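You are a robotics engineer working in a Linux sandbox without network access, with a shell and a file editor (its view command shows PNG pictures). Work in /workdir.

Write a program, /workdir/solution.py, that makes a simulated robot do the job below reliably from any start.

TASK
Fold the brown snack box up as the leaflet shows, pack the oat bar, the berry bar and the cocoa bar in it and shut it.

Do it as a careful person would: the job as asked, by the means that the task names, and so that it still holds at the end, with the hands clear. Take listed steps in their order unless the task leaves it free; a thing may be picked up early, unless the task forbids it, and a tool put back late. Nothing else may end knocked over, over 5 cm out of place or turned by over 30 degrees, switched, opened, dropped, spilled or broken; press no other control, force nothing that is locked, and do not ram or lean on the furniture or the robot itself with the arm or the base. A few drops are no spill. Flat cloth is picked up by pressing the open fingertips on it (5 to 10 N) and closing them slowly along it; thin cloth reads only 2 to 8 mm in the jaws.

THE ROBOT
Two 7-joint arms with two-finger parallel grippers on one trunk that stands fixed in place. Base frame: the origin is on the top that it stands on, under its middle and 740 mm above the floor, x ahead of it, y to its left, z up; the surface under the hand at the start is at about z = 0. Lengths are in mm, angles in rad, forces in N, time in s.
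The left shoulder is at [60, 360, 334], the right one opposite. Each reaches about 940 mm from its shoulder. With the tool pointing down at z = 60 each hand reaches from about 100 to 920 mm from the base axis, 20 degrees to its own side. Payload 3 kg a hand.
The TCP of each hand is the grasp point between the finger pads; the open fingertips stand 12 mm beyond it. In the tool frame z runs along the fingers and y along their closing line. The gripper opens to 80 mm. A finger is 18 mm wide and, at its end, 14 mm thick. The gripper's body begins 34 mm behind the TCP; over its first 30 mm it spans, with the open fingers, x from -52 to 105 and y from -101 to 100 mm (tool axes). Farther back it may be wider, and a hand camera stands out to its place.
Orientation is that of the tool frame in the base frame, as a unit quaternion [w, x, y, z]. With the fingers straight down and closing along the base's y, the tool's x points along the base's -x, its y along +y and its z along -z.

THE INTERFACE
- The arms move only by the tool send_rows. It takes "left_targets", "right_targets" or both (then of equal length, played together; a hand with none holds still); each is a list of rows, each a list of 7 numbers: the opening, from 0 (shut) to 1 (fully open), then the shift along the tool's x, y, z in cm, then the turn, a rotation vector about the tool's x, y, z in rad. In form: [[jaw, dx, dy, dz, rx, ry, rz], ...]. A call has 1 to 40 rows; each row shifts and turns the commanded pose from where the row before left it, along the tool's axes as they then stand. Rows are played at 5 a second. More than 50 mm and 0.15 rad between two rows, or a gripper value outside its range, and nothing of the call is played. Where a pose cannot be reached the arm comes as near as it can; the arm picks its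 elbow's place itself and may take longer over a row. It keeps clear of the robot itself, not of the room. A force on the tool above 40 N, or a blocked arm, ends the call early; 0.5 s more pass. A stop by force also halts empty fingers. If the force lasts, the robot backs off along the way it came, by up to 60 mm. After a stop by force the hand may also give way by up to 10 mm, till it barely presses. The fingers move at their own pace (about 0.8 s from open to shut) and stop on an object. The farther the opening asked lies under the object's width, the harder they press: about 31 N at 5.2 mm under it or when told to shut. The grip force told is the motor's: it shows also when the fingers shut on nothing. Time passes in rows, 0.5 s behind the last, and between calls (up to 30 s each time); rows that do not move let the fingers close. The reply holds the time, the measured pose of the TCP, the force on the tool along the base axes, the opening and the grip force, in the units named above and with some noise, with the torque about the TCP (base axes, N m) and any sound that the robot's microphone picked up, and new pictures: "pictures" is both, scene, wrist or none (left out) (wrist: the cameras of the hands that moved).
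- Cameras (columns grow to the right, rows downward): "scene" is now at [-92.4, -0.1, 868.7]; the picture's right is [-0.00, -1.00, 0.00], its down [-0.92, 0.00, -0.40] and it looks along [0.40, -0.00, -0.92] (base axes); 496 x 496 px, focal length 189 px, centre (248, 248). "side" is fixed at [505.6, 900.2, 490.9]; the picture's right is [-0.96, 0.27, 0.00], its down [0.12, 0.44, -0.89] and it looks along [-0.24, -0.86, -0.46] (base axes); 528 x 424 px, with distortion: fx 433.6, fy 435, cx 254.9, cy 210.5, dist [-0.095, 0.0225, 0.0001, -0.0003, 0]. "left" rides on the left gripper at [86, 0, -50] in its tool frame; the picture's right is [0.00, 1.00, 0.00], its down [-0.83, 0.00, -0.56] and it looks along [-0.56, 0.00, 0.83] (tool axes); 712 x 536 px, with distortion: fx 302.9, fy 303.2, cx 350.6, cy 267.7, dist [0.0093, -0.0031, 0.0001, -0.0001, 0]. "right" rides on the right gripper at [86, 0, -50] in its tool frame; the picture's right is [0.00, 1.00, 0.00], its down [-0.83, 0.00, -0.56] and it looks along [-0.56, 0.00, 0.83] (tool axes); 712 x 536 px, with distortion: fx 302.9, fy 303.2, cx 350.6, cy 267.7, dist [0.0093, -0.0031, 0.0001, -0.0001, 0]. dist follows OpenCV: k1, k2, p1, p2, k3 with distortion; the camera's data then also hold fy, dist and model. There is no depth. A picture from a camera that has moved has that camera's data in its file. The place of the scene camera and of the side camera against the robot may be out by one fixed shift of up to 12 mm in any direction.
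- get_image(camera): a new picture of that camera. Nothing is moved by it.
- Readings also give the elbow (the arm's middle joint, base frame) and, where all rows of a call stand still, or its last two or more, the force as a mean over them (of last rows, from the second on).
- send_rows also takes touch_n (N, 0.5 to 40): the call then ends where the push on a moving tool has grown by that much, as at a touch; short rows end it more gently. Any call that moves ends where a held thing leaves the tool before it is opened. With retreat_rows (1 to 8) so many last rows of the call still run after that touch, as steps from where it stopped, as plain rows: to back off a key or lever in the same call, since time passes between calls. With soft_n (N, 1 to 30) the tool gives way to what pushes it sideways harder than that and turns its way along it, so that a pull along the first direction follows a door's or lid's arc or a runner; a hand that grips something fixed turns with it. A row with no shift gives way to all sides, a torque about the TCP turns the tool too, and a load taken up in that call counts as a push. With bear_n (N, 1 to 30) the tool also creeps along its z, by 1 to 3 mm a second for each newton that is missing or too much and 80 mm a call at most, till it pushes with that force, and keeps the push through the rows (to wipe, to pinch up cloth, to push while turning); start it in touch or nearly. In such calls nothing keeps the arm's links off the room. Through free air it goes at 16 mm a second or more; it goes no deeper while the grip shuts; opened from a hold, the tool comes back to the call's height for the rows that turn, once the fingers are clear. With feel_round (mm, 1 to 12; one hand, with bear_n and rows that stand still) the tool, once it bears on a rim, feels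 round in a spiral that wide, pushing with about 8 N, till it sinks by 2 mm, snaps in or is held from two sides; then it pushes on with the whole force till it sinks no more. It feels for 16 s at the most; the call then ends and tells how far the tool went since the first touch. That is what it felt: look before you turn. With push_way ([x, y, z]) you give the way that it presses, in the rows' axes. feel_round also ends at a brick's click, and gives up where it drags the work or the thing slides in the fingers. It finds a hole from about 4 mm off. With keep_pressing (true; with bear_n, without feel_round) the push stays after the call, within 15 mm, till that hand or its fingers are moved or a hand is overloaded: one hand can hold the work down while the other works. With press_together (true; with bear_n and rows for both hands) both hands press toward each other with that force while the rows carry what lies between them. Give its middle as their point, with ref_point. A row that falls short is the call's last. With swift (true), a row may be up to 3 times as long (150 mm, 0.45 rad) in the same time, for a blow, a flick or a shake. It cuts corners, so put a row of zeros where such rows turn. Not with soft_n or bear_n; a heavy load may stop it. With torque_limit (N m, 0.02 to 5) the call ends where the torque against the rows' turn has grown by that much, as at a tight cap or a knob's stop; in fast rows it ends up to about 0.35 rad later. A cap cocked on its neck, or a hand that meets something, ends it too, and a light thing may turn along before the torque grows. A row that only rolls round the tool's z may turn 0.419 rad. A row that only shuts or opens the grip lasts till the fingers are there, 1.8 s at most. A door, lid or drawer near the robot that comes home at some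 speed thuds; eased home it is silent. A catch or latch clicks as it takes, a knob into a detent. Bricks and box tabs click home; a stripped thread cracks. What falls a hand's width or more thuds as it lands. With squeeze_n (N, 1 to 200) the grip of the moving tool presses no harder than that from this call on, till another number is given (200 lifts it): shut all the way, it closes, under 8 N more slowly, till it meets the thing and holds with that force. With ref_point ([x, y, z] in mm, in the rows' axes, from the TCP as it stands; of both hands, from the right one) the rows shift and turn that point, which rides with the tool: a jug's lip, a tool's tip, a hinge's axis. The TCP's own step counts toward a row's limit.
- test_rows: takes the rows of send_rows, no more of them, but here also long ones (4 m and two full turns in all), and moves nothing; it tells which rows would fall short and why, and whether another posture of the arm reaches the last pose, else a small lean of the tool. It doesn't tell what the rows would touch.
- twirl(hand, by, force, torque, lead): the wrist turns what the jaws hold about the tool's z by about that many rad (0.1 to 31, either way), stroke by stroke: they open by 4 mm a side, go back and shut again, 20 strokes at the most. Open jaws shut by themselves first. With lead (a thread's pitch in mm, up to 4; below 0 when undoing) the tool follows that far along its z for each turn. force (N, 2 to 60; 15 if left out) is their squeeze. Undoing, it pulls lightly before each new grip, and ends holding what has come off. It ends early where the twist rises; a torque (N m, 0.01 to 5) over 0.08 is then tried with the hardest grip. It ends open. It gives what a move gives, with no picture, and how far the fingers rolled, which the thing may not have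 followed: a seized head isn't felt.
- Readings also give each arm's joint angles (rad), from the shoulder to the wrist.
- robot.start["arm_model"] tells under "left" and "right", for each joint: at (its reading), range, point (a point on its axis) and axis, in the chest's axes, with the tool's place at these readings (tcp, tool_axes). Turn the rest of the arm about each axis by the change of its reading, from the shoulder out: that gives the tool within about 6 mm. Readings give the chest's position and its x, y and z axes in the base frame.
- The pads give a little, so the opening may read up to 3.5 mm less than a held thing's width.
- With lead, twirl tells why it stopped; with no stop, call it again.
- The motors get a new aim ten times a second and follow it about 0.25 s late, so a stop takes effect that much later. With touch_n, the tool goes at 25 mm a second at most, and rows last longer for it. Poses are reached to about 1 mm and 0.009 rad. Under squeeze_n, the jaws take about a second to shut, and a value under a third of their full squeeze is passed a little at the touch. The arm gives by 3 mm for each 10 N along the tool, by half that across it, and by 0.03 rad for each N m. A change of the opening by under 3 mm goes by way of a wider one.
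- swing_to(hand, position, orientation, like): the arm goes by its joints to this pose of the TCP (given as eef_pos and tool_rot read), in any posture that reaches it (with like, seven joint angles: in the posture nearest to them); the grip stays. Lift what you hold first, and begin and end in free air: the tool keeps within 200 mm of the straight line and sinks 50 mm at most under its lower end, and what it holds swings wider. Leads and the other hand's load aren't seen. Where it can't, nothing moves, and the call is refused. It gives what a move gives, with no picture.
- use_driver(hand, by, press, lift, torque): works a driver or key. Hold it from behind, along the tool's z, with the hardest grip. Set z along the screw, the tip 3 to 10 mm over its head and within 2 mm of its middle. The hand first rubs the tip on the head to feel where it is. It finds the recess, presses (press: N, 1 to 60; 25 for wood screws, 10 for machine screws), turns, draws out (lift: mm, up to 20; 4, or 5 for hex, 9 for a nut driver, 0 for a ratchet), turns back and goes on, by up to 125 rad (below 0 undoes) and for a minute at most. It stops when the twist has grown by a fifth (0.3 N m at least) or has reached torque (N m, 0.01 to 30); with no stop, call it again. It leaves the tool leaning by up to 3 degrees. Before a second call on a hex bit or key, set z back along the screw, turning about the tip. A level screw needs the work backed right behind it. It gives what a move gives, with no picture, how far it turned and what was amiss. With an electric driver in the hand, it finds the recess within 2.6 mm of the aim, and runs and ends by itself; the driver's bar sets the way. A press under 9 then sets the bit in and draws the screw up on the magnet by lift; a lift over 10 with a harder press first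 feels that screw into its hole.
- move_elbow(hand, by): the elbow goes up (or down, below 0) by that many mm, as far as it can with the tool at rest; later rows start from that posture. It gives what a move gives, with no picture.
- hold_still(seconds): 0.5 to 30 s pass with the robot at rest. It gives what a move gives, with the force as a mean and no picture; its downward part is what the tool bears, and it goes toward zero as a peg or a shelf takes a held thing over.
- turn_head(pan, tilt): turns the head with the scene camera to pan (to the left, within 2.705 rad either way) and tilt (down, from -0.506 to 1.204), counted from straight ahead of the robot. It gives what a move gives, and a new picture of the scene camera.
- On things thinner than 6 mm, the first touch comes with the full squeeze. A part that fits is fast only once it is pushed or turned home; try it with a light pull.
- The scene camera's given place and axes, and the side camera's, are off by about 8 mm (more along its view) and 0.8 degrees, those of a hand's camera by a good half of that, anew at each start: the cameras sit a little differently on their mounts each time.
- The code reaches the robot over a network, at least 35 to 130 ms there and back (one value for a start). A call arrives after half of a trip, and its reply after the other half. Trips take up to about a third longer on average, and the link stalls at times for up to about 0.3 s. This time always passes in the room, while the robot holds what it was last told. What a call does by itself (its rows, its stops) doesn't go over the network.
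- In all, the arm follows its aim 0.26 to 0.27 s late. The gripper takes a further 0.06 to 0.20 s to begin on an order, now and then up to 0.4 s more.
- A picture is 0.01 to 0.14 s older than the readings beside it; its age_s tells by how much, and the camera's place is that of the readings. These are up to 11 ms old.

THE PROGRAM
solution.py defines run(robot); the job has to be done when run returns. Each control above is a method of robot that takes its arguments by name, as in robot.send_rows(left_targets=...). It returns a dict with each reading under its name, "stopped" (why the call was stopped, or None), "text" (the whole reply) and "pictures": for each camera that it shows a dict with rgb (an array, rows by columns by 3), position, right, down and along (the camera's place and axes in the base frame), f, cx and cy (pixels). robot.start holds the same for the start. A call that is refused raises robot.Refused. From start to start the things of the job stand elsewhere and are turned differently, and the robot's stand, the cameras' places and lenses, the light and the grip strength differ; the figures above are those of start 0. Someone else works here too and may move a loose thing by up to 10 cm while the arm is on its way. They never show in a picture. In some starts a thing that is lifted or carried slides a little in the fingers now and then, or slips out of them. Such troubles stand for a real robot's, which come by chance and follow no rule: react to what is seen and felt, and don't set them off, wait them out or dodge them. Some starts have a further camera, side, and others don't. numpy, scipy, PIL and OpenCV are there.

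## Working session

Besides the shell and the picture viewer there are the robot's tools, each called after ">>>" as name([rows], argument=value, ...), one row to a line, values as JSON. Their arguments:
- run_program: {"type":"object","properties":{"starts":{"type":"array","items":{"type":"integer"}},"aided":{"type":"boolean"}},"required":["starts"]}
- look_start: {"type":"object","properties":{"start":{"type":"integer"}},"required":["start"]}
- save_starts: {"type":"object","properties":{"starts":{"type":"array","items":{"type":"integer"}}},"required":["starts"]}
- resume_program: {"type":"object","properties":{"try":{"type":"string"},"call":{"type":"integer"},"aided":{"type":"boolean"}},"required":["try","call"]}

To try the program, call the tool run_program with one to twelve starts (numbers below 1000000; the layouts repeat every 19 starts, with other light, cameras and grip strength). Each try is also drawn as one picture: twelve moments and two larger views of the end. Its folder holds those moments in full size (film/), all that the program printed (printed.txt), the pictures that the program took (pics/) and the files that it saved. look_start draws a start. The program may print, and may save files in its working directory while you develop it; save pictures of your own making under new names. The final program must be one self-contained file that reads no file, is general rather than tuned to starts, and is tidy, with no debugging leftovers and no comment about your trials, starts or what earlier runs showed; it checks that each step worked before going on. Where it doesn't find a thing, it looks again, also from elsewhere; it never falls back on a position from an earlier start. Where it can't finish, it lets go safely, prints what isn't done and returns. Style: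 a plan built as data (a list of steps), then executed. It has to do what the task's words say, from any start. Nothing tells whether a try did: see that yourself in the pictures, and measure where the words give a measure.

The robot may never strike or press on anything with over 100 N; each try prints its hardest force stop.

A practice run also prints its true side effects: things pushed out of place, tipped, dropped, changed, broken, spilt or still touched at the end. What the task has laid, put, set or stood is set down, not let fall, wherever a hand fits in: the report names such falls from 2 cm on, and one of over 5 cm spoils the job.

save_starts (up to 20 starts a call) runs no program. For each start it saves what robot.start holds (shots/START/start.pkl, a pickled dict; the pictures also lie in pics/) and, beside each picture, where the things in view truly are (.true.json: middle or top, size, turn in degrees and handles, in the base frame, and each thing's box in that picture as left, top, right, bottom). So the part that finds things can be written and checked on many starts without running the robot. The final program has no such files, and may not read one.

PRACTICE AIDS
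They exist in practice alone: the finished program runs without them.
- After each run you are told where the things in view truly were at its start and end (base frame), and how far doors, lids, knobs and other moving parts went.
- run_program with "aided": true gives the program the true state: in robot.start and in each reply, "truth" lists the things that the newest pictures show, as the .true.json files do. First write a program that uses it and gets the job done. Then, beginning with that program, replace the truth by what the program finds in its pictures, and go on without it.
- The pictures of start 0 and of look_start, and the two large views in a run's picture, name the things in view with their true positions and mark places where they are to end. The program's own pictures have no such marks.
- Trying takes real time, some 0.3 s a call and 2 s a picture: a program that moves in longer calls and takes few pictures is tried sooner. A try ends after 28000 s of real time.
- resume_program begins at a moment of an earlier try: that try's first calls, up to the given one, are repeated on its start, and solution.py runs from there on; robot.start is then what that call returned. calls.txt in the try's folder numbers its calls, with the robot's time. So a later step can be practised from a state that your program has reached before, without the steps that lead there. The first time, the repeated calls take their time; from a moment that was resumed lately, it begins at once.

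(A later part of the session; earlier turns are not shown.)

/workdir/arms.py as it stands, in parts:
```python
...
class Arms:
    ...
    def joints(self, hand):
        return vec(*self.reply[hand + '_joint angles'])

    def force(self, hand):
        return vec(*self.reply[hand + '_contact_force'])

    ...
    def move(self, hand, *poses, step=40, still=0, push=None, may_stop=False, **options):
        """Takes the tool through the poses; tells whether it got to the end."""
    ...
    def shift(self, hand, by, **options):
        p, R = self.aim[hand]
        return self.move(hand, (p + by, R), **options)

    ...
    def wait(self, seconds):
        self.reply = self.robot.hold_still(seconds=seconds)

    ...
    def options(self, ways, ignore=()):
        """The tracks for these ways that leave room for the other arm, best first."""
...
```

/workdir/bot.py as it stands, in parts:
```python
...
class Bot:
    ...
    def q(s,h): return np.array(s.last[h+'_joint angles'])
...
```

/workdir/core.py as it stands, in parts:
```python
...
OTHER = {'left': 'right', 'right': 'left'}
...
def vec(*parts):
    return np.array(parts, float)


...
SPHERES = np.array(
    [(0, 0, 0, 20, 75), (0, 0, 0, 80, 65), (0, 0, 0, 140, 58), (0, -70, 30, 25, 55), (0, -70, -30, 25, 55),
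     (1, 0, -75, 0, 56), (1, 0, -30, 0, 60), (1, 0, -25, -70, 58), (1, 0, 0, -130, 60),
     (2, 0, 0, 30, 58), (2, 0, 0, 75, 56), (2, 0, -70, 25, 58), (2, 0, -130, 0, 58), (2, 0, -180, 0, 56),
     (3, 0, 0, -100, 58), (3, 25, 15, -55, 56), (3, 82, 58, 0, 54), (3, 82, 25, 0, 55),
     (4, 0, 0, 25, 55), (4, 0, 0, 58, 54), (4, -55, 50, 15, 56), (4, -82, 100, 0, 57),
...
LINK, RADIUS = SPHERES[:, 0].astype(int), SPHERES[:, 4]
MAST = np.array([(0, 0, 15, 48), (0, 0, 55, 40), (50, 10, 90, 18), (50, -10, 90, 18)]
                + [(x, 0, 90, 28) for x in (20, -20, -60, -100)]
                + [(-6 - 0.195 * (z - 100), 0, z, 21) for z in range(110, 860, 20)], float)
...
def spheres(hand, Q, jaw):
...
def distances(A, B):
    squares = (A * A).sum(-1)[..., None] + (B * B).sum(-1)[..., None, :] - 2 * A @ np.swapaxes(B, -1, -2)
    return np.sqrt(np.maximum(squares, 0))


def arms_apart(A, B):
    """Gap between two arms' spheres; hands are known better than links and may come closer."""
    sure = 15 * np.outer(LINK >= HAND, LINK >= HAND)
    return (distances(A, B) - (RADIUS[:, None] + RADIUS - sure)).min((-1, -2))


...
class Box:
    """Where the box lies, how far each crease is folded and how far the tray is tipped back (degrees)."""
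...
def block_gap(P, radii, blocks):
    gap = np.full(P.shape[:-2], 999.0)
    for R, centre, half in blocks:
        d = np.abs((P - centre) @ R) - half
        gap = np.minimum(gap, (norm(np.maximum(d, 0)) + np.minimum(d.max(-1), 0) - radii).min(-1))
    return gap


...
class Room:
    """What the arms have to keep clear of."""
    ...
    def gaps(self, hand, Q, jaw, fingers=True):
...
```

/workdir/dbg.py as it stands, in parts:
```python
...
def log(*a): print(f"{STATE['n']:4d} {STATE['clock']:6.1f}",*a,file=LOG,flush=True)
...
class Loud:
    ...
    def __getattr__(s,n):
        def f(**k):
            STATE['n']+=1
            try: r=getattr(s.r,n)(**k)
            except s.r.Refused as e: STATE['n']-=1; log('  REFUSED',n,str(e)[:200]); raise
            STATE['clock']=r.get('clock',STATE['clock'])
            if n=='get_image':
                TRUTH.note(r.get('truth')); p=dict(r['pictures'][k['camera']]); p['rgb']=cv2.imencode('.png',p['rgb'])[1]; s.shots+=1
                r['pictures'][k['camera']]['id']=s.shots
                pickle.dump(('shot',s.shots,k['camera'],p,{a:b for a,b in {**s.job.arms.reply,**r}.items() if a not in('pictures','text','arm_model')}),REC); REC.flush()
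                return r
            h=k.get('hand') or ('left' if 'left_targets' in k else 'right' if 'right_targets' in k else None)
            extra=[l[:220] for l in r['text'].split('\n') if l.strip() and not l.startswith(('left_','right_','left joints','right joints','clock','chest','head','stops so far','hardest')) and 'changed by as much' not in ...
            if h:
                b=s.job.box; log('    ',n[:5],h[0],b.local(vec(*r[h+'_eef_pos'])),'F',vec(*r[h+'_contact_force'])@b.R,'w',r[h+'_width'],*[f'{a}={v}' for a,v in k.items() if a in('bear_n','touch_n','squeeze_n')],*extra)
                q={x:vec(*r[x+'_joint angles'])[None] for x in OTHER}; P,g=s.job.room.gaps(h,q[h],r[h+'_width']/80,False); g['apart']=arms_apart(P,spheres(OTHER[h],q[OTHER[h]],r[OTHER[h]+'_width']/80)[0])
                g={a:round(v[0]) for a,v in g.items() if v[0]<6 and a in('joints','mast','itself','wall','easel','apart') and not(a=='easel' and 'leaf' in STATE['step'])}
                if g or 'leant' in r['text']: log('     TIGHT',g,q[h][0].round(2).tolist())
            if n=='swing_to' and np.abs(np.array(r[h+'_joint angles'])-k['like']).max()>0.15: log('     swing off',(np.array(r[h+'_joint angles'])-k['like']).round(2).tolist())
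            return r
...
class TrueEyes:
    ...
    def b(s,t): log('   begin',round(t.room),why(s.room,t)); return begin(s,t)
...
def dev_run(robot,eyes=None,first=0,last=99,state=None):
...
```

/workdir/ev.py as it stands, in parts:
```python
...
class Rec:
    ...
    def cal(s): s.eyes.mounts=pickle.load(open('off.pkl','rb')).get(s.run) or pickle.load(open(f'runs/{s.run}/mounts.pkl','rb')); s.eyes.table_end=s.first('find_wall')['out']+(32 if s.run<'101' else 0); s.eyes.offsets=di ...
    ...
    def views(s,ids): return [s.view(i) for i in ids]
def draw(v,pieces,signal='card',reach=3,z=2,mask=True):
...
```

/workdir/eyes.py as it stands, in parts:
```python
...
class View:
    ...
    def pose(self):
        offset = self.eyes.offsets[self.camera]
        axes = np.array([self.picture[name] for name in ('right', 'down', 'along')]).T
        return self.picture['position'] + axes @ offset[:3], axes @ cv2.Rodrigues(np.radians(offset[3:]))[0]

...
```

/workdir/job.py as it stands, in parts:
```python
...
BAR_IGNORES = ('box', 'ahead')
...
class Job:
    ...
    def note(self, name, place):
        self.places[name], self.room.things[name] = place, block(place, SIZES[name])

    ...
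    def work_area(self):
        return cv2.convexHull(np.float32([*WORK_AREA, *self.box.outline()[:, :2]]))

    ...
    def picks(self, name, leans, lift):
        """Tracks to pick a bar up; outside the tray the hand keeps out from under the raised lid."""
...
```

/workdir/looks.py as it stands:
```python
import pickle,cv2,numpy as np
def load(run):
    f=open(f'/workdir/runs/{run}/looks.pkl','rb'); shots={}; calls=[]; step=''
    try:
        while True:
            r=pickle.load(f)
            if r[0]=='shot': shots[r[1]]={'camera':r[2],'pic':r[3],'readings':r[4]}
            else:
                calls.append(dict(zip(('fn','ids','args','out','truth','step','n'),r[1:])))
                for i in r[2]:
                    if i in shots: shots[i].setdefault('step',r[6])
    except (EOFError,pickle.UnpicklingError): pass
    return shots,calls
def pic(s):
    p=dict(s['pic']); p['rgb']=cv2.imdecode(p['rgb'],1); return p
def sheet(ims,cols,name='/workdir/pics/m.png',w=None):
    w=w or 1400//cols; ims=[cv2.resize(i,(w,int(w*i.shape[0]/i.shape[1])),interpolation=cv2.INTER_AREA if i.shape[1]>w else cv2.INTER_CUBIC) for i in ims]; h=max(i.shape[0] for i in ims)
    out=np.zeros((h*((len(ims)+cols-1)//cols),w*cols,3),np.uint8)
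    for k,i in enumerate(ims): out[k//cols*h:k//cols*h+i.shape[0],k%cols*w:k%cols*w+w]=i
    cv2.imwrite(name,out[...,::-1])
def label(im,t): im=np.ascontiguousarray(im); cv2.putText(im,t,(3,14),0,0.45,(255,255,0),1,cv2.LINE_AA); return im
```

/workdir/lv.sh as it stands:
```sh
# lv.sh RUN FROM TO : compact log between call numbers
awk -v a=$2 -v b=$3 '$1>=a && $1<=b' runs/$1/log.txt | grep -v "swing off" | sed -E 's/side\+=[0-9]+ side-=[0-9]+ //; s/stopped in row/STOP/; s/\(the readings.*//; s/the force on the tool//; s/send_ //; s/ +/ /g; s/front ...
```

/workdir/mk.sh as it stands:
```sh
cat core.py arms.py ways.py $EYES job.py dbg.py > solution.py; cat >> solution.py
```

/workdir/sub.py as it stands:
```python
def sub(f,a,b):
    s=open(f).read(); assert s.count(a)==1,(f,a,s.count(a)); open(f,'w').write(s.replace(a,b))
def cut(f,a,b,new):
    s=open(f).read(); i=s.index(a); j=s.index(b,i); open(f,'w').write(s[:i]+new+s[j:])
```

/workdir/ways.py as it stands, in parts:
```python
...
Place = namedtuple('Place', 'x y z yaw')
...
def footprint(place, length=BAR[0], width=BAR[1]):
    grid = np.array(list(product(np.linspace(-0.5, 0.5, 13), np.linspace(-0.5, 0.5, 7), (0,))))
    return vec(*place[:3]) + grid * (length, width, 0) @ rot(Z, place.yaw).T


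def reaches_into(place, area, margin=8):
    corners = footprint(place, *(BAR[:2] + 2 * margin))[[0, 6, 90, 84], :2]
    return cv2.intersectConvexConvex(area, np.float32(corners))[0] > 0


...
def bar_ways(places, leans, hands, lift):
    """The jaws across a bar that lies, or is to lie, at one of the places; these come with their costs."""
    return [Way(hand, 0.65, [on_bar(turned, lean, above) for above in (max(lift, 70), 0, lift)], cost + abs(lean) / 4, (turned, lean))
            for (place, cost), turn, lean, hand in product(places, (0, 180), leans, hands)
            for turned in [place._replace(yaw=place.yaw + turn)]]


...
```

```bash
cd /workdir && sh lv.sh 102_start66 47 62 170; echo; sh lv.sh 102_start74 124 146 260
```

```text
 47 91.7 r [ 96.4 -86.4 84.7] F [-0.2 -1. -0.7] w 79.8
 48 93.0 swing r [ 0.2 -11.6 149. ] F [-0.1 0.6 -0.3] w 79.8
 50 96.1 swing r [ 120.9 -296.9 370.1] F [-0.3 -0.7 -0.6] w 79.8
 53 96.1 calibrate [9, 10, 11, 12, 13, 14, 15, 16, 17, 18, 19, 20, 21] (209.0,-81.6,0.2) err [-0.7 0.6] -0.0 7.0s
 53 96.1 {'left': array([ 1.1, 0.7, -6.6, -0.2, -0.1, 0.2]), 'right': array([-1.6, 0.8, 4.6, -0.3, 0.2, 0.3]), 'scene': array([ 4.7, 2.5, -1.4, -0.2, 0.8, -0.5])}
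 53 96.1 find_leaflet [1, 2, 3] (array([ 449.5, -186.8]), np.float64(1.4186137866122808)) err [-54.5 -0.8] 1.4 4.8s
 53 96.1 find_leaflet [19, 20, 21] (array([ 503.8, -185.5]), np.float64(0.22125254925920332)) err [-0.2 0.5] 0.2 4.8s
 53 96.1 find_wall [19, 20, 21] -762 0.5s
 53 96.1 find_bar [19, 20, 21] battery [502.5 168.9 0. 102.1] err [1.6 2.2 0. ] 0.1 9.1s
 53 96.1 == STEP 3 clear_bar oat real 160 cpu 31
 53 96.1 find_bar [19, 20, 21] oat [460.4 347.1 0. 90.4] err [2.9 1.4 0. ] -0.6 5.0s
 53 96.1 find_bar [19, 20, 21] berry [221.5 282.1 0. 43.2] err [ 0.4 -0.2 0. ] 0.2 5.9s
 53 96.1 find_bar [19, 20, 21] cocoa [ 351.3 -555.6 0. 129.1] err [-0.9 1.1 0. ] 0.1 5.2s
 53 96.1 == STEP 4 clear_bar berry real 177 cpu 35
 53 96.1 find_bar [19, 20, 21] berry [221.5 282.1 0. 43.2] err [ 0.4 -0.2 0. ] 0.2 5.5s
 53 96.1 begin 11 r[221,282,0,43,36] ta11
 54 113.7 r [ 120.3 -297. 370. ] F [ 0. 0. -0.3] w 51.8
 55 118.0 swing r [ 12.7 364. 92.5] F [-1.2 -0.5 0. ] w 51.8
 56 118.0 find_bar [22] berry None 1.4s
 56 118.0 !! TROUBLE the berry bar is not where it was
 57 123.4 swing r [ 120.2 -297.1 369.5] F [-0.1 -0.4 -0.8] w 51.8
 60 123.4 find_bar [23, 24, 25] berry [221.4 281.9 0. 43.1] err [ 0.3 -0.3 0. ] 0.1 3.5s
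 60 123.4 begin 11 r[221,282,0,43,36] ta11
 61 134.3 swing r [ 14.1 363.7 93.3] F [-0.4 0. -0.3] w 51.8
 62 134.3 find_bar [26] berry None 1.0s
 62 134.3 !! TROUBLE the berry bar is not where it was

 124 223.4 l [301.9 167.3 88.3] F [-1.1 0.4 0. ] w 0.2
 125 225.3 l [130. 139.1 88.2] F [-0.1 0. -0.3] w 80.1
 126 226.9 swing l [-58.1 7.7 249.7] F [-0.3 0.3 0.4] w 80.1
 128 226.9 fit_box [49, 50] (241.4,-64.8,12.8) err [ 0.3 -1.4] -0.2 [258. 256.] 0.6s
 128 226.9 begin 34 l at [-121. -127. 18.4] to (208.2,-36.2,3.5) 
 129 239.3 l [-72.9 23.2 249.3] F [ 0.2 0.1 -0.2] w 0.0
 129 239.3 REFUSED swing_to it found no way there; nothing moved
 130 243.7 swing l [-98.7 -29.5 143.5] F [-0.5 0.3 -1.1] w 0.0
 130 243.7 REFUSED swing_to it found no way there; nothing moved
 131 245.7 l [-119.9 -119.6 88.8] F [-0.4 0.2 -0.6] w 0.0 left hand out of reach, approached as far as the arm can: row 6 (row 6: the arm would meet the robot's body; short by 10.0 mm and 0.0 rad)
 131 245.7 REFUSED swing_to it found no way there; nothing moved
 132 247.7 l [-120. -120.4 88. ] F [-0.2 -0.4 0.6] w 0.0
 133 247.7 fit_box [51] (241.6,-63.8,12.9) err [ 0.7 -0.8] -0.2 [97. 97.] 0.2s
 134 249.1 l [-120.5 -121.2 88. ] F [-1.4 0.8 0.3] w 0.0 left hand out of reach, approached as far as the arm can: row 1 (row 1: the arm would meet the robot's body; short by 33.0 mm and 0.0 rad)
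 134 249.1 !! TROUBLE the left hand was stopped: out of reach
 135 251.1 l [-120.5 -121.2 87.9] F [-0.3 -0.4 -0.3] w 79.9
 136 253.0 swing l [130.4 -13. 249.2] F [0.3 0.8 0. ] w 79.9
 138 253.0 fit_box [52, 53] (241.0,-63.9,12.8) side+=13 err [ 0.1 -0.6] -0.2 side++13 [216. 213.] 2.0s
 138 253.0 begin 33 l at [-121. -127. 18.4] to (207.5,-35.6,3.5) side+=13
 139 264.9 l [130.9 -12.8 249.3] F [ 0.2 -0.9 0.4] w 0.0
 139 264.9 REFUSED swing_to it found no way there; nothing moved
 140 267.0 swing l [ -62.9 -140.1 213.7] F [-0. -0.6 0.3] w 0.0
 140 267.0 REFUSED swing_to it found no way there; nothing moved
 141 269.0 l [-117.1 -130.3 89.1] F [ 0.1 0.4 -1. ] w 0.0 left hand out of reach, approached as far as the arm can: row 6 (row 6: the arm would meet the robot's body; short by 7.0 mm and 0.0 rad)
 141 269.0 REFUSED swing_to it found no way there; nothing moved
 142 271.0 l [-117.7 -129. 89.2] F [ 0.5 -0. -0.8] w 0.0
 143 271.0 fit_box [54] (241.5,-63.4,12.9) side+=13 err [ 0.6 -0.4] -0.1 side++13 [96. 96.] 0.6s
 144 272.4 l [-118.5 -129.2 89.2] F [ 0.5 -0.5 0.4] w 0.0 left hand out of reach, approached as far as the arm can: row 1 (row 1: the arm would meet the robot's body; short by 32.0 mm and 0.0 rad)
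 144 272.4 !! TROUBLE the left hand was stopped: out of reach
 145 274.2 l [-118.4 -129.2 89. ] F [0.6 0.5 0.9] w 79.8
 146 276.2 swing l [130.5 -13. 248.9] F [ 0.1 -0.3 0.4] w 79.8
```

```bash
cd /workdir && for a in "57 153" "57 180" "59 459" "64 141" "65 417"; do set -- $a; echo "-- $1"; awk -v n=$2 '$1<=n' runs/102_start$1/log.txt | grep " begin" | tail -2 | cut -c1-100; sh lv.sh 102_start$1 $(($2-2)) $2 130 | grep -v TROUBLE; done; head -c 1500 runs/102_start57/calls.txt; sed -n '150,153p' runs/102_start57/calls.txt | cut -c1-600
```

```text
-- 57
 130  228.9    begin 33 r[0,1]
 133  240.6    begin 28 l[-60,60,0,-15]
 151 273.3 r [137.7 -0.5 13.8] F [16.1 -2.4 1. ] w 0.0 bear_n=17
 152 275.1 r [128.9 -0.6 36.8] F [ 8.3 -1.9 -0.4] w 0.0 bear_n=17
 153 276.0 r [133.5 -0.7 37.3] F [-0.4 0.5 -0.7] w 0.0 STOP 1 (left hand): passed its limit at 40 N 
-- 57
 160  283.7    begin 35 r[0,1]
 162  294.3    begin 26 l[-60,60,0,-15]
 178 322.1 r [136.6 0.5 15.1] F [16.1 -3.3 4.6] w 0.0 bear_n=17
 179 324.2 r [118.6 0.8 38.7] F [ 4.1 -0.6 -1.7] w 0.0 bear_n=17
 180 326.5 r [90.8 -0.4 53. ] F [ 1.3 -1. 1.3] w 0.0 STOP 9 (left hand): passed its limit at 40 N 
-- 59
 433  825.7    begin 31 l[-55,-225,0,-15] bo17
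 441  839.9    begin 28 r[-270,1]
 457 864.7 r [ 126.1 -270.5 14.6] F [15.6 -1.8 4.4] w 0.1 bear_n=17
 458 866.7 r [ 110.3 -270.8 35. ] F [6.6 0.1 1.1] w 0.1 bear_n=17
 459 868.6 r [ 88.9 -271.6 45.4] F [ 1.2 -1.1 0.3] w 0.1 STOP 7 (left hand): passed its limit at 40 N 
-- 64
 120  246.9    begin 19 r[-65,1] jo19
 123  258.8    begin 32 l[-60,-30,0,-15]
 139 285.7 r [137.6 -64.4 13.7] F [17.2 -2.6 3.5] w 0.0 bear_n=17
 140 287.8 r [124.9 -64.4 40.2] F [ 9.4 -2.5 1.3] w 0.0 bear_n=17
 141 290.0 r [ 90.5 -66.4 54.4] F [0.9 0.9 0.3] w 0.0 STOP 8 (left hand): passed its limit at 40 N 
-- 65
 391  742.0    begin 31 l[-55,-225,0,-15] bo16
 399  756.3    begin 30 r[-270,1]
 415 781.0 r [ 125.1 -270.7 15.1] F [17.8 -3.6 5. ] w 0.3 bear_n=17
 416 783.0 r [ 110.1 -270.6 35.2] F [ 7. -2.9 0.9] w 0.3 bear_n=17
 417 785.0 r [ 87.9 -271.3 45.6] F [ 1.7 -0.7 -0.5] w 0.3 STOP 8 (left hand): passed its limit at 40 N 
1 1.1 s send_rows
2 2.3 s send_rows
3 5.1 s swing_to
4 7.5 s swing_to
5 7.6 s get_image
6 8.0 s get_image
7 8.5 s get_image
8 14.2 s send_rows
9 17.6 s swing_to
10 17.7 s get_image
11 18.0 s get_image
12 22.9 s send_rows
13 24.1 s send_rows
14 25.4 s send_rows
15 27.6 s send_rows
16 29.0 s send_rows
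17 29.9 s send_rows
18 31.3 s send_rows
19 32.2 s send_rows
20 33.0 s send_rows
21 34.0 s send_rows
22 38.5 s swing_to
23 38.6 s get_image
24 38.9 s get_image
25 39.4 s get_image
26 44.4 s send_rows
27 48.7 s swing_to
28 48.8 s get_image
29 52.0 s swing_to
30 52.1 s get_image
31 54.1 s send_rows
32 56.6 s swing_to
33 56.7 s get_image
34 63.8 s swing_to
35 64.0 s get_image
36 65.9 s send_rows
37 67.6 s swing_to
38 67.7 s get_image
39 72.9 s swing_to
40 77.9 s swing_to
41 78.1 s get_image
42 79.7 s swing_to
43 85.7 s swing_to
44 85.8 s get_image
45 87.4 s swing_to
46 88.3 s send_rows
47 91.1 s swing_to
48 91.2 s get_image
49 92.9 s swing_to
50 94.8 s swing_to
51 94.9 s get_image
52 96.5 s swing_to
53 97.3 s send_rows
54 99.0 s swing_to
55 99.1 s get_image
56 100.2 s swing_to
57 102.7 s swing_to
58 102.8 s get_image
59 103.1 s get_image
60 103.5 s get_image
61 107.0 s swing_to
62 107.1 s get_image
63 107.4 s get_image
64 107.8 s get_image
65 110.1 s swing_to
66 110.2 s get_image
67 110.5 s get_image
68 110.9 s get_image
69 114.3 s swing_to
70 114.5 s get_image
71 114.7 s get_image
72 115.1 s get_image
73 117.2 s swing_to
74 117.3 s get_image
75 117.6 s get_image
76 118.2 s get_image
150 271.1 s send_rows
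151 273.3 s send_rows
152 275.1 s send_rows
153 276.0 s send_rows
```

```bash
cd /workdir && sh lv.sh 102_start63 54 128 150 | grep -v "swing\|begin" | head -40; python - <<'E'
import sys; sys.path.insert(0,'/workdir')
from looks import *
s,c=load('102_start66'); s2,c=load('102_start63'); s3,c=load('102_start65'); i=[x for x in c if x['n']>=639][0]['ids'][0]
sheet([label(pic(s[22])['rgb'],'66:22'),label(pic(s2[23])['rgb'],'63:23'),label(pic(s3[i])['rgb'],'65')],3)
E
```

```text
 54 89.5 l [127.5 198.6 85.2] F [-0.2 -0.4 -0.2] w 79.9
 58 97.1 r [ 200. -189.7 369.8] F [ 0.3 -0. 0.5] w 80.0
 63 108.8 r [120.5 97.5 85.4] F [-0.6 -0.5 0.2] w 80.0
 68 115.5 r [ 99.6 207.8 85.1] F [ 0.2 -0.7 0.8] w 80.0
 74 120.4 calibrate [19, 20, 21, 22, 23, 24, 25, 26, 27, 28, 29, 30, 31] (118.6,-201.5,4.2) err [-1.5 -0.5] -0.0 5.9s
 74 120.4 {'left': array([ 0.1, 0.6, -7.1, -0.2, 0.5, 0.1]), 'right': array([ 2.8, -0.7, -1.9, -0.6, 0.1, -0.2]), 'scene': array([-0.6, 7.3, 4.5, -1.5
 74 120.4 find_leaflet [4, 5] (array([ 384.3, -234.3]), np.float64(6.803611025335492)) err [-124.7 11.7] 6.8 3.9s
 74 120.4 find_leaflet [29, 30, 31] (array([ 516.6, -251.9]), np.float64(0.7913332980943677)) err [ 7.6 -5.9] 0.8 4.8s
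 74 120.4 find_wall [29, 30, 31] -814 0.7s
 74 120.4 find_bar [29, 30, 31] battery [451. 116.7 0. 101.8] err [3.5 0.3 0. ] -0.2 10.7s
 74 120.4 == STEP 3 clear_bar oat real 193 cpu 33
 74 120.4 find_bar [29, 30, 31] oat [156.9 237.5 0. 155.5] err [ 0.1 -0.5 0. ] -0.5 5.2s
 74 120.4 find_bar [29, 30, 31] berry [319.8 274.4 0. 171.9] err [-0.1 -0.6 0. ] -0.1 5.3s
 74 120.4 find_bar [29, 30, 31] cocoa [ 426.5 -662.1 0. 120.1] err [ 1.2 -0.2 0. ] 0.1 3.1s
 75 136.2 r [ 197.9 -191.7 370. ] F [-0.1 0.4 -0.2] w 52.0
 77 139.4 find_bar [32] oat [159. 237.4 0. 156.1] err [2.1 0.3 0. ] 0.1 1.5s
 78 141.0 r [ 71.8 435.6 61. ] F [-1.1 -0.5 0.4] w 52.0
 79 143.2 r [ 71.7 434.4 21.9] F [-0.1 0.3 0.1] w 52.0 touch_n=4
 80 144.8 r [ 71.7 434.4 21.9] F [-0.2 0.3 -0.5] w 35.3 squeeze_n=16
 81 146.0 r [ 70.4 433. 64.3] F [-3.1 -3.8 -2.7] w 35.9
 84 150.7 r [435.2 451.2 46. ] F [ 0. 0.3 -0.1] w 35.4
 85 152.0 r [435. 450.6 35.1] F [-0.6 -0.6 -1.8] w 35.4 touch_n=3
 86 153.1 r [435.3 451.4 35.9] F [-0.3 1.1 -0.1] w 47.5 squeeze_n=200
 87 154.1 r [434.3 451.4 85.9] F [ 0.8 0. -1.7] w 47.5
 92 159.1 find_bar [33, 34, 35] oat [521.1 283.7 0. 95. ] err [0.4 1. 0. ] 0.0 3.5s
 92 159.1 == STEP 4 clear_bar berry real 251 cpu 43
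 92 159.1 find_bar [33, 34, 35] berry [319.7 274.4 0. -8. ] err [-0.2 -0.6 0. ] 0.0 4.3s
 97 172.4 r [ 198.3 -191.2 369.7] F [-0.6 -1. -0.9] w 79.4
 127 219.3 !! TROUBLE no free place for the berry bar
```

View /workdir/pics/m.png

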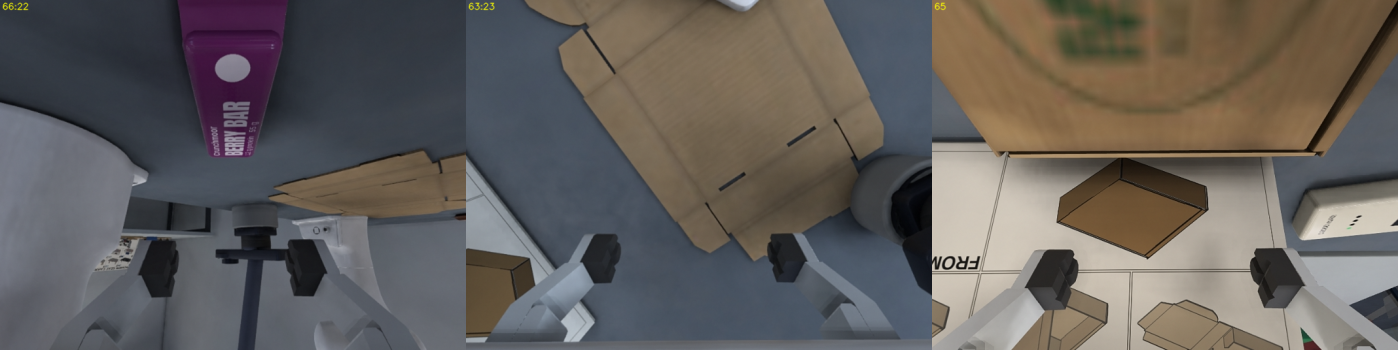

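```bash
cd /workdir && python - <<'E'
from sub import *
import pickle
sub('dbg.py',"""*[f'{a}={v}' for a,v in k.items() if a in('bear_n','touch_n','squeeze_n')],*extra)""","""*[f'{a}={v}' for a,v in k.items() if a in('bear_n','touch_n','squeeze_n')],*([f"| hold {vec(*r[OTHER[h]+'_contact_force'])@b.R} dq {np.abs(np.array(r[OTHER[h]+'_joint angles'])-s.job.arms.joints(OTHER[h])).max():.3f}"] if OTHER[h] in s.job.arms.engaged else []),*extra)""")
print(pickle.load(open('runs/102_start57/state6.pkl','rb'))['n'])
E
sh lv.sh 102_start57 128 153 110 | grep -v fit_box | head -32
cat > t5.py <<'E'
from ev import *
exec(open('job.py').read())
r=Rec('102_start63'); r.cal(); s=pickle.load(open('runs/102_start63/state4.pkl','rb'))
job=Job.__new__(Job); job.room=room=r.arms.room; job.arms=r.arms; job.eyes=r.eyes; job.places={}; r.arms.engaged=set()
room.box=Box(**s['box']); room.easel=s['easel']; room.wall=s['wall']
for n,p in s['bars'].items(): job.note(n,Place(*p))
V=r.views([33,34,35]); picks=job.picks('berry',(0,18,-18,36,-30),45); print([(t.way.hand,t.way.detail[0].yaw.round(),t.way.detail[1],round(t.room)) for t in picks])
area=job.work_area()
spots=[Place(x,y,0,yaw) for x,y,yaw in product(range(190,570,30),range(-680,640,30),(0,90)) if x<500 or abs(y-room.easel[0][1])>420]
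spots=[p for p in spots if not reaches_into(p,area,15) and block_gap(footprint(p),0,room.things.values())>35]; print(len(spots))
bare=[(p,0) for p in spots if r.eyes.bare(V,footprint(p,150,96))]; print('bare',[p[:2]+p[3:] for p,_ in bare])
print('handy',{(t.way.hand[0],*t.way.detail[0][:2],t.way.detail[0].yaw%180) for t in r.arms.options(bar_ways(bare,(0,),OTHER,65),BAR_IGNORES) if t.room>12})
print(r.eyes.table_end,room.easel)
sheet([draw(v,None,z=1) for v in V],3)
E
OMP_NUM_THREADS=1 python t5.py
```

```text
107
 128 228.9 swing l [-57.1 -10.7 249.7] F [ 0.3 0.9 -0.7] w 80.1
 130 228.9 begin 33 r[0,1]
 131 236.7 swing l [-33.1 575.1 380. ] F [-0.6 0.3 0.5] w 80.1
 132 237.9 r [ 176.3 -310.8 370.1] F [ 0.5 -0.4 0.1] w 0.0
 133 240.6 swing r [150.1 -0.6 82.1] F [0. 0. 0.2] w 0.0
 133 240.6 begin 28 l[-60,60,0,-15]
 134 247.8 swing l [-167. -53.9 489.7] F [-0.2 -0.2 -0.2] w 80.1
 135 249.3 swing l [-95.2 29.7 252.5] F [-0.2 0.5 0.1] w 80.1
 136 250.8 swing l [-63. 59.3 142.1] F [ 0.7 -0.3 -0.5] w 80.1
 137 252.2 swing l [-63.3 59.3 81.5] F [-0.4 0.5 -0.4] w 80.1
 140 254.5 l [-63. 61.1 21.8] F [-0.1 1.2 0.4] w 80.1
 141 256.7 l [-62.7 60.9 17.1] F [0.9 1.4 8.2] w 80.1 bear_n=7
 142 257.5 l [-62.7 60.9 17. ] F [ 1.2 -1.1 13. ] w 80.1
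 143 259.0 l [-62.7 60.9 16.9] F [ 0.7 0. 23.4] w 80.1 bear_n=25
 144 260.2 r [147.5 -0.5 17.3] F [0.2 0.8 0.4] w 0.0
 145 262.2 r [147.7 -0.4 13.4] F [-0.3 -0.5 2.7] w 0.0 bear_n=3
 146 264.5 r [139.3 -0.7 13.4] F [14.8 -3.1 0.6] w 0.0 bear_n=17
 147 266.3 r [128.1 -0.1 36.5] F [-1.8 0.1 -1. ] w 0.0 bear_n=17
 148 267.9 r [150.7 -1.4 40.9] F [-0.3 0.2 -0.4] w 0.0
 149 269.0 r [147.5 -0.7 16.7] F [-0.2 0.5 0.4] w 0.0
 150 271.1 r [147.5 0.3 13.2] F [-0.4 0.3 3.3] w 0.0 bear_n=3
 151 273.3 r [137.7 -0.5 13.8] F [16.1 -2.4 1. ] w 0.0 bear_n=17
 152 275.1 r [128.9 -0.6 36.8] F [ 8.3 -1.9 -0.4] w 0.0 bear_n=17
 153 276.0 r [133.5 -0.7 37.3] F [-0.4 0.5 -0.7] w 0.0 STOP 1 (left hand): passed its limit at 40 N 
 153 276.0 !! TROUBLE the right hand was stopped: STOP 1 (left hand): passed its limit at 40 N 
[('right', np.float64(172.0), 0, 39), ('right', np.float64(352.0), 0, 39), ('right', np.float64(172.0), 0, 48), ('right', np.float64(352.0), 0, 48), ('right', np.float64(172.0), -18, 51), ('right', np.float64(352.0), 18, 44), ('right', np.float64(172.0), 0, 30), ('right', np.float64(352.0), 0, 30), ('right', np.float64(172.0), 18, 39), ('right', np.float64(172.0), -18, 51), ('right', np.float64(172.0), -18, 51), ('right', np.float64(352.0), 18, 44), ('right', np.float64(352.0), 18, 44), ('right', np.float64(352.0), -18, 39), ('right', np.float64(172.0), 18, 39), ('right', np.float64(172.0), -18, 51), ('right', np.float64(172.0), -18, 51), ('right', np.float64(352.0), 18, 44), ('right', np.float64(352.0), 18, 44), ('right', np.float64(352.0), -18, 39), ('left', np.float64(172.0), -30, 40), ('right', np.float64(172.0), -30, 40), ('left', np.float64(172.0), -30, 40), ('left', np.float64(172.0), -30, 40), ('right', np.float64(172.0), -30, 40), ('right', np.float64(172.0), -30, 40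), ('right', np.float64(172.0), 18, 30), ('right', np.float64(352.0), -18, 30), ('left', np.float64(172.0), -30, 40), ('left', np.float64(172.0), -30, 40), ('right', np.float64(172.0), -30, 40), ('right', np.float64(172.0), -30, 40), ('left', np.float64(172.0), -18, 25), ('left', np.float64(352.0), 18, 25), ('right', np.float64(352.0), 0, 22), ('right', np.float64(172.0), 0, 22), ('left', np.float64(172.0), -18, 26), ('left', np.float64(352.0), 18, 26), ('left', np.float64(352.0), 18, 25), ('left', np.float64(172.0), -18, 25), ('left', np.float64(352.0), 18, 26), ('left', np.float64(172.0), -18, 26), ('left', np.float64(172.0), -18, 25), ('left', np.float64(352.0), 18, 25), ('right', np.float64(172.0), 18, 23), ('right', np.float64(352.0), -18, 23), ('right', np.float64(352.0), 0, 14), ('right', np.float64(172.0), 0, 14), ('right', np.float64(172.0), 18, 17), ('right', np.float64(352.0), -18, 17), ('left', np.float64(352.0), 36, 11), ('right', np.float64(352.0), 36, 11), ('left', np.float64(352.0), 36, 11), ('left', np.float64(352.0), 36, 11), ('right', np.float64(352.0), 36, 11), ('right', np.float64(352.0), 36, 11), ('right', np.float64(352.0), 36, 11), ('right', np.float64(352.0), 36, 11), ('left', np.float64(352.0), 36, 11), ('left', np.float64(352.0), 36, 11)]
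262
bare []
handy set()
-814 (array([ 516.57, -251.89]), np.float64(0.7913332980943677))
```

View /workdir/pics/m.png

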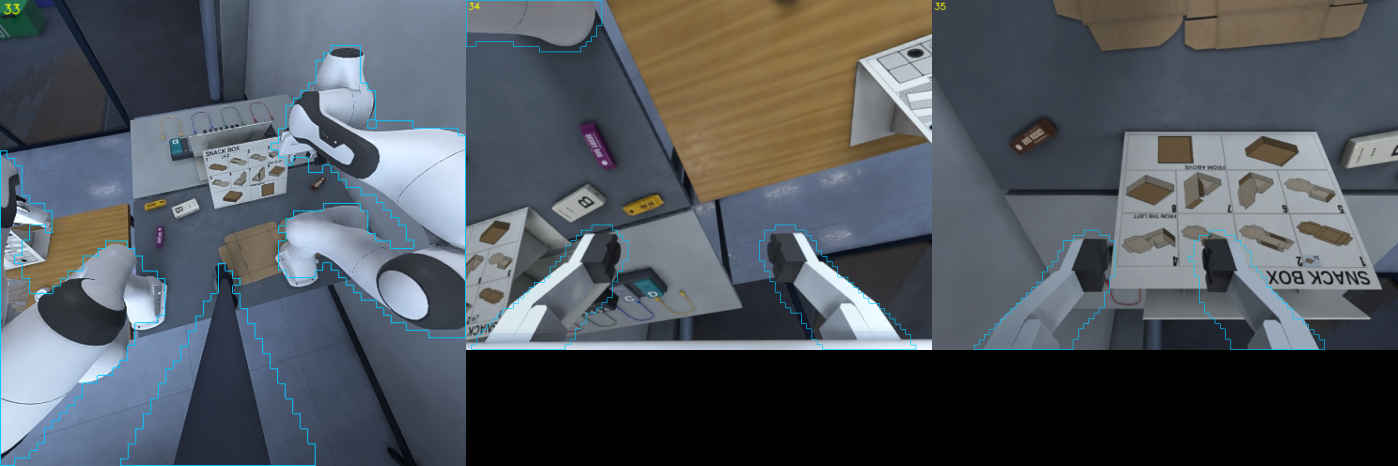

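```bash
cd /workdir && grep -l "robot's body\|meet" runs/*/log.txt | tr '\n' ' '; echo; grep -h -o "row [0-9]*: the arm would[^;]*" runs/*/log.txt | sed 's/row [0-9]*//' | sort | uniq -c; cat > t6.py <<'E'
from ev import *
for run,i in (('102_start74',51),('102_start74',54)):
    s,c=load(run); R=s[i]['readings']; q={h:vec(*R[h+'_joint angles'])[None] for h in OTHER}; room=Room()
    P,g=room.gaps('left',q['left'],0); O=spheres('right',q['right'],1)[0]
    print(R['left_eef_pos'],q['left'],{k:round(v[0]) for k,v in g.items()},arms_apart(P,O))
    D=distances(P[0],MAST[:,:3])-RADIUS[:,None]-MAST[:,3]; D[LINK<2]=999; a,b=np.unravel_index(D.argmin(),D.shape); print('  mast',SPHERES[a],P[0,a],MAST[b],D.min())
    D=distances(P[0],O)-RADIUS[:,None]-RADIUS; a,b=np.unravel_index(D.argmin(),D.shape); print('  other',SPHERES[a],P[0,a],SPHERES[b],O[b],D.min())
E
python t6.py; sh lv.sh 102_start63 20 74 250 | grep -A1 "REFUSED\|reach" | head -20
EYES=eyes.py sh mk.sh <<E
def run(robot):
    def hold(self,hand,pose,force=25):
        a=self.arms; H0(self,hand,pose,force)
        for k in range(12):
            a.wait(0.5+k*0.1); log('keep',a.force(hand),a.pose(hand)[0])
        for k in range(10):
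            a.move(OTHER[hand],still=1); log('keep',a.force(hand),a.pose(hand)[0],a.joints(hand).round(3).tolist())
        p,R=a.pose(hand); a.aim[hand]=(p,R); a.shift(hand,10*Z); a.move(hand,still=8,bear_n=7,push=-Z); log('aim',a.aim[hand][0],a.pose(hand)[0],a.force(hand))
        for k in range(3):
            a.shift(hand,-Z*(force-a.force(hand)[2])/4); log('plain',a.force(hand),a.pose(hand)[0],a.aim[hand][0])
        for k in range(4):
            a.wait(5); log('plain',a.force(hand),a.pose(hand)[0])
    H0=Job.hold; Job.hold=hold
    dev_run(robot, Eyes,6,6,'/workdir/runs/102_start57/state6.pkl')
E
```

```text
runs/087_start21/log.txt runs/100_start26/log.txt runs/100_start38/log.txt runs/101_start60/log.txt runs/101_start62/log.txt runs/102_start57/log.txt runs/102_start59/log.txt runs/102_start63/log.txt runs/102_start64/log.txt runs/102_start65/log.txt runs/102_start74/log.txt 
     48 : the arm would meet the other arm
     28 : the arm would meet the robot's body
[151.1, -208.8, 88.0] [[1.15 0.47 0.24 2.19 0.25 0.41 1.15]] {'joints': 170, 'mast': 108, 'itself': 280, 'wall': 250, 'ahead': 434, 'table': 84, 'box': 86, 'things': 1009} [49.52]
  mast [  5.   0.  88. -55.  38.] [  72.87 -109.79  352.58] [-50.85   0.   330.    21.  ] 107.94730836404625
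  other [ 5.  0. 82.  0. 49.] [  78.57 -134.33  303.32] [ 2.  0.  0. 75. 56.] [  64.87 -285.16  334.  ] 49.520927044474575
[154.8, -215.8, 89.2] [[1.15 0.48 0.24 2.16 0.24 0.41 1.16]] {'joints': 175, 'mast': 113, 'itself': 283, 'wall': 244, 'ahead': 430, 'table': 86, 'box': 89, 'things': 1009} [45.26]
  mast [  5.   0.  88. -55.  38.] [  75.7  -113.87  352.65] [-50.85   0.   330.    21.  ] 112.73785512207263
  other [ 5.  0. 82.  0. 49.] [  81.66 -138.95  303.7 ] [ 2.  0.  0. 75. 56.] [  64.87 -285.16  334.  ] 45.2585216573606
 44 66.1 REFUSED swing_to it found no way there; nothing moved
 45 74.0 swing l [ 99.1 -86.6 129.2] F [-0.8 -0.4 -0.2] w 79.9
 45 74.0 REFUSED swing_to it found no way there; nothing moved
 46 75.3 l [ 99.7 -88. 112.7] F [-1.6 -0.2 -0.4] w 79.9 left hand out of reach, approached as far as the arm can: row 3 (row 3: the arm would meet the robot's body; short by 10.0 mm and 0.0 rad)
 46 75.3 REFUSED swing_to it found no way there; nothing moved
 47 76.2 l [ 99.6 -87.9 112.6] F [ 0.4 -0.1 1. ] w 79.9 left hand out of reach, approached as far as the arm can: row 1 (row 1: the arm would meet the robot's body; short by 7.0 mm and 0.0 rad)
 48 77.3 swing l [ 98.9 -86.4 129.7] F [-0.1 -0.7 0.6] w 79.9
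 48 77.3 REFUSED swing_to it found no way there; nothing moved
 49 78.4 l [ 98.9 -87.8 113.1] F [0. 0. 0.1] w 79.9 left hand out of reach, approached as far as the arm can: row 2 (row 2: the arm would meet the robot's body; short by 4.0 mm and 0.0 rad)
 50 79.4 swing l [ 99.7 -88. 172.8] F [-0.3 -0.3 -0.6] w 79.9
 50 79.4 REFUSED swing_to it found no way there; nothing moved
 51 81.0 l [ 98.7 -91.2 114.2] F [-0.3 -0.3 -0.6] w 79.9 left hand out of reach, approached as far as the arm can: row 4 (row 4: the arm would meet the robot's body; short by 10.0 mm and 0.0 rad)
 52 87.8 swing l [127.8 198.7 69. ] F [-0. -0.4 -1. ] w 79.9
```

>>> resume_program(try="102_start57", call=107, aided=true)

```text
start 57: the program ran to its end; ended at 358 s after 88 calls; force stops 0; side effects: none; picture: runs/103_start57/film.png
truly, at the start (base frame, mm): brown snack box middle [191.0, -192.0, 2.0], turned 169.0 degrees; oat bar middle [277.0, 389.0, 10.0], turned 148.0 degrees; brown snack box inside top [191.0, -194.0, 3.0], turned 169.0 degrees; berry bar middle [452.0, 433.0, 10.0], turned 47.0 degrees; cocoa bar middle [421.0, -520.0, 10.0], turned -11.0 degrees; battery pack middle [500.0, 270.0, 13.0], turned -168.0 degrees; leaflet middle [461.0, -100.0, 133.0], turned -82.0 degrees; charging chart middle [761.0, -50.0, 133.0], turned 90.0 degrees; brown snack box left back ear middle [277.0, -326.0, 2.0], turned to 0.0 degrees (shut 90.0, open 0.0); brown snack box left side middle [299.0, -214.0, 2.0], turned to 0.0 degrees (shut 90.0, open 0.0); battery pack middle [960.0, -360.0, 28.0], turned 90.0 degrees
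truly, at the end (base frame, mm): brown snack box middle [209.0, -42.0, 2.0], turned 169.0 degrees; oat bar middle [491.0, -411.0, 10.0], turned 90.0 degrees; brown snack box inside top [209.0, -44.0, 3.0], turned 169.0 degrees; berry bar middle [452.0, 433.0, 10.0], turned 47.0 degrees; cocoa bar middle [421.0, -520.0, 10.0], turned -11.0 degrees; brown snack box left side middle [297.0, -59.0, 25.0], turned to 82.8 degrees (shut 90.0, open 0.0); leaflet middle [510.0, -98.0, 133.0], turned -90.0 degrees; brown snack box left front ear middle [319.0, 57.0, 25.0], turned to -0.8 degrees (shut 90.0, open 0.0); brown snack box left back ear middle [276.0, -172.0, 25.0], turned to -0.9 degrees (shut 90.0, open 0.0); brown snack box front wall middle [230.0, 71.0, 2.0], turned to 0.0 degrees (shut 90.0, open 0.0); brown snack box back wall middle [188.0, -156.0, 2.0], turned to -0.0 degrees (shut 90.0, open 0.0); brown snack box wall top middle [235.0, 97.0, 2.0], turned to 0.1 degrees (shut 90.0, open 0.0); brown snack box inner wall middle [240.0, 123.0, 2.0], turned to -0.0 degrees (shut 90.0, open 0.0); brown snack box left lid wing middle [265.0, -285.0, 2.0], turned to 0.0 degrees (shut 90.0, open 0.0); brown snack box right side middle [101.0, -22.0, 2.0], turned to 0.6 degrees (shut 90.0, open 0.0); brown snack box right front ear middle [122.0, 93.0, 2.0], turned to 0.0 degrees (shut 90.0, open 0.0)
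truly, parts that move: brown snack box left back ear turns from 90 (shut) to 0 (open) degrees: 0 at the start, -11.2 to 0.2 on the way, -0.9 at the end; brown snack box left side turns from 90 (shut) to 0 (open) degrees: 0 at the start, 0 to 139.9 on the way, 82.8 at the end; brown snack box left lid wing turns from 90 (shut) to 0 (open) degrees: 0 at the start, 0 to 0 on the way, 0 at the end; brown snack box back wall turns from 90 (shut) to 0 (open) degrees: -0 at the start, -0 to 0.1 on the way, -0 at the end; brown snack box lid turns from 90 (shut) to 0 (open) degrees: 0 at the start, 0 to 0 on the way, 0 at the end; brown snack box lid flap turns from 90 (shut) to 0 (open) degrees: 0 at the start, 0 to 0 on the way, -0 at the end; brown snack box left front ear turns from 90 (shut) to 0 (open) degrees: -0 at the start, -11.2 to -0 on the way, -0.8 at the end; brown snack box inner wall turns from 90 (shut) to 0 (open) degrees: 0 at the start, 0 to 0 on the way, -0 at the end
end 195 357 s; real 224 cpu 34 (210.3,-41.9,-10.6) side+=82
```

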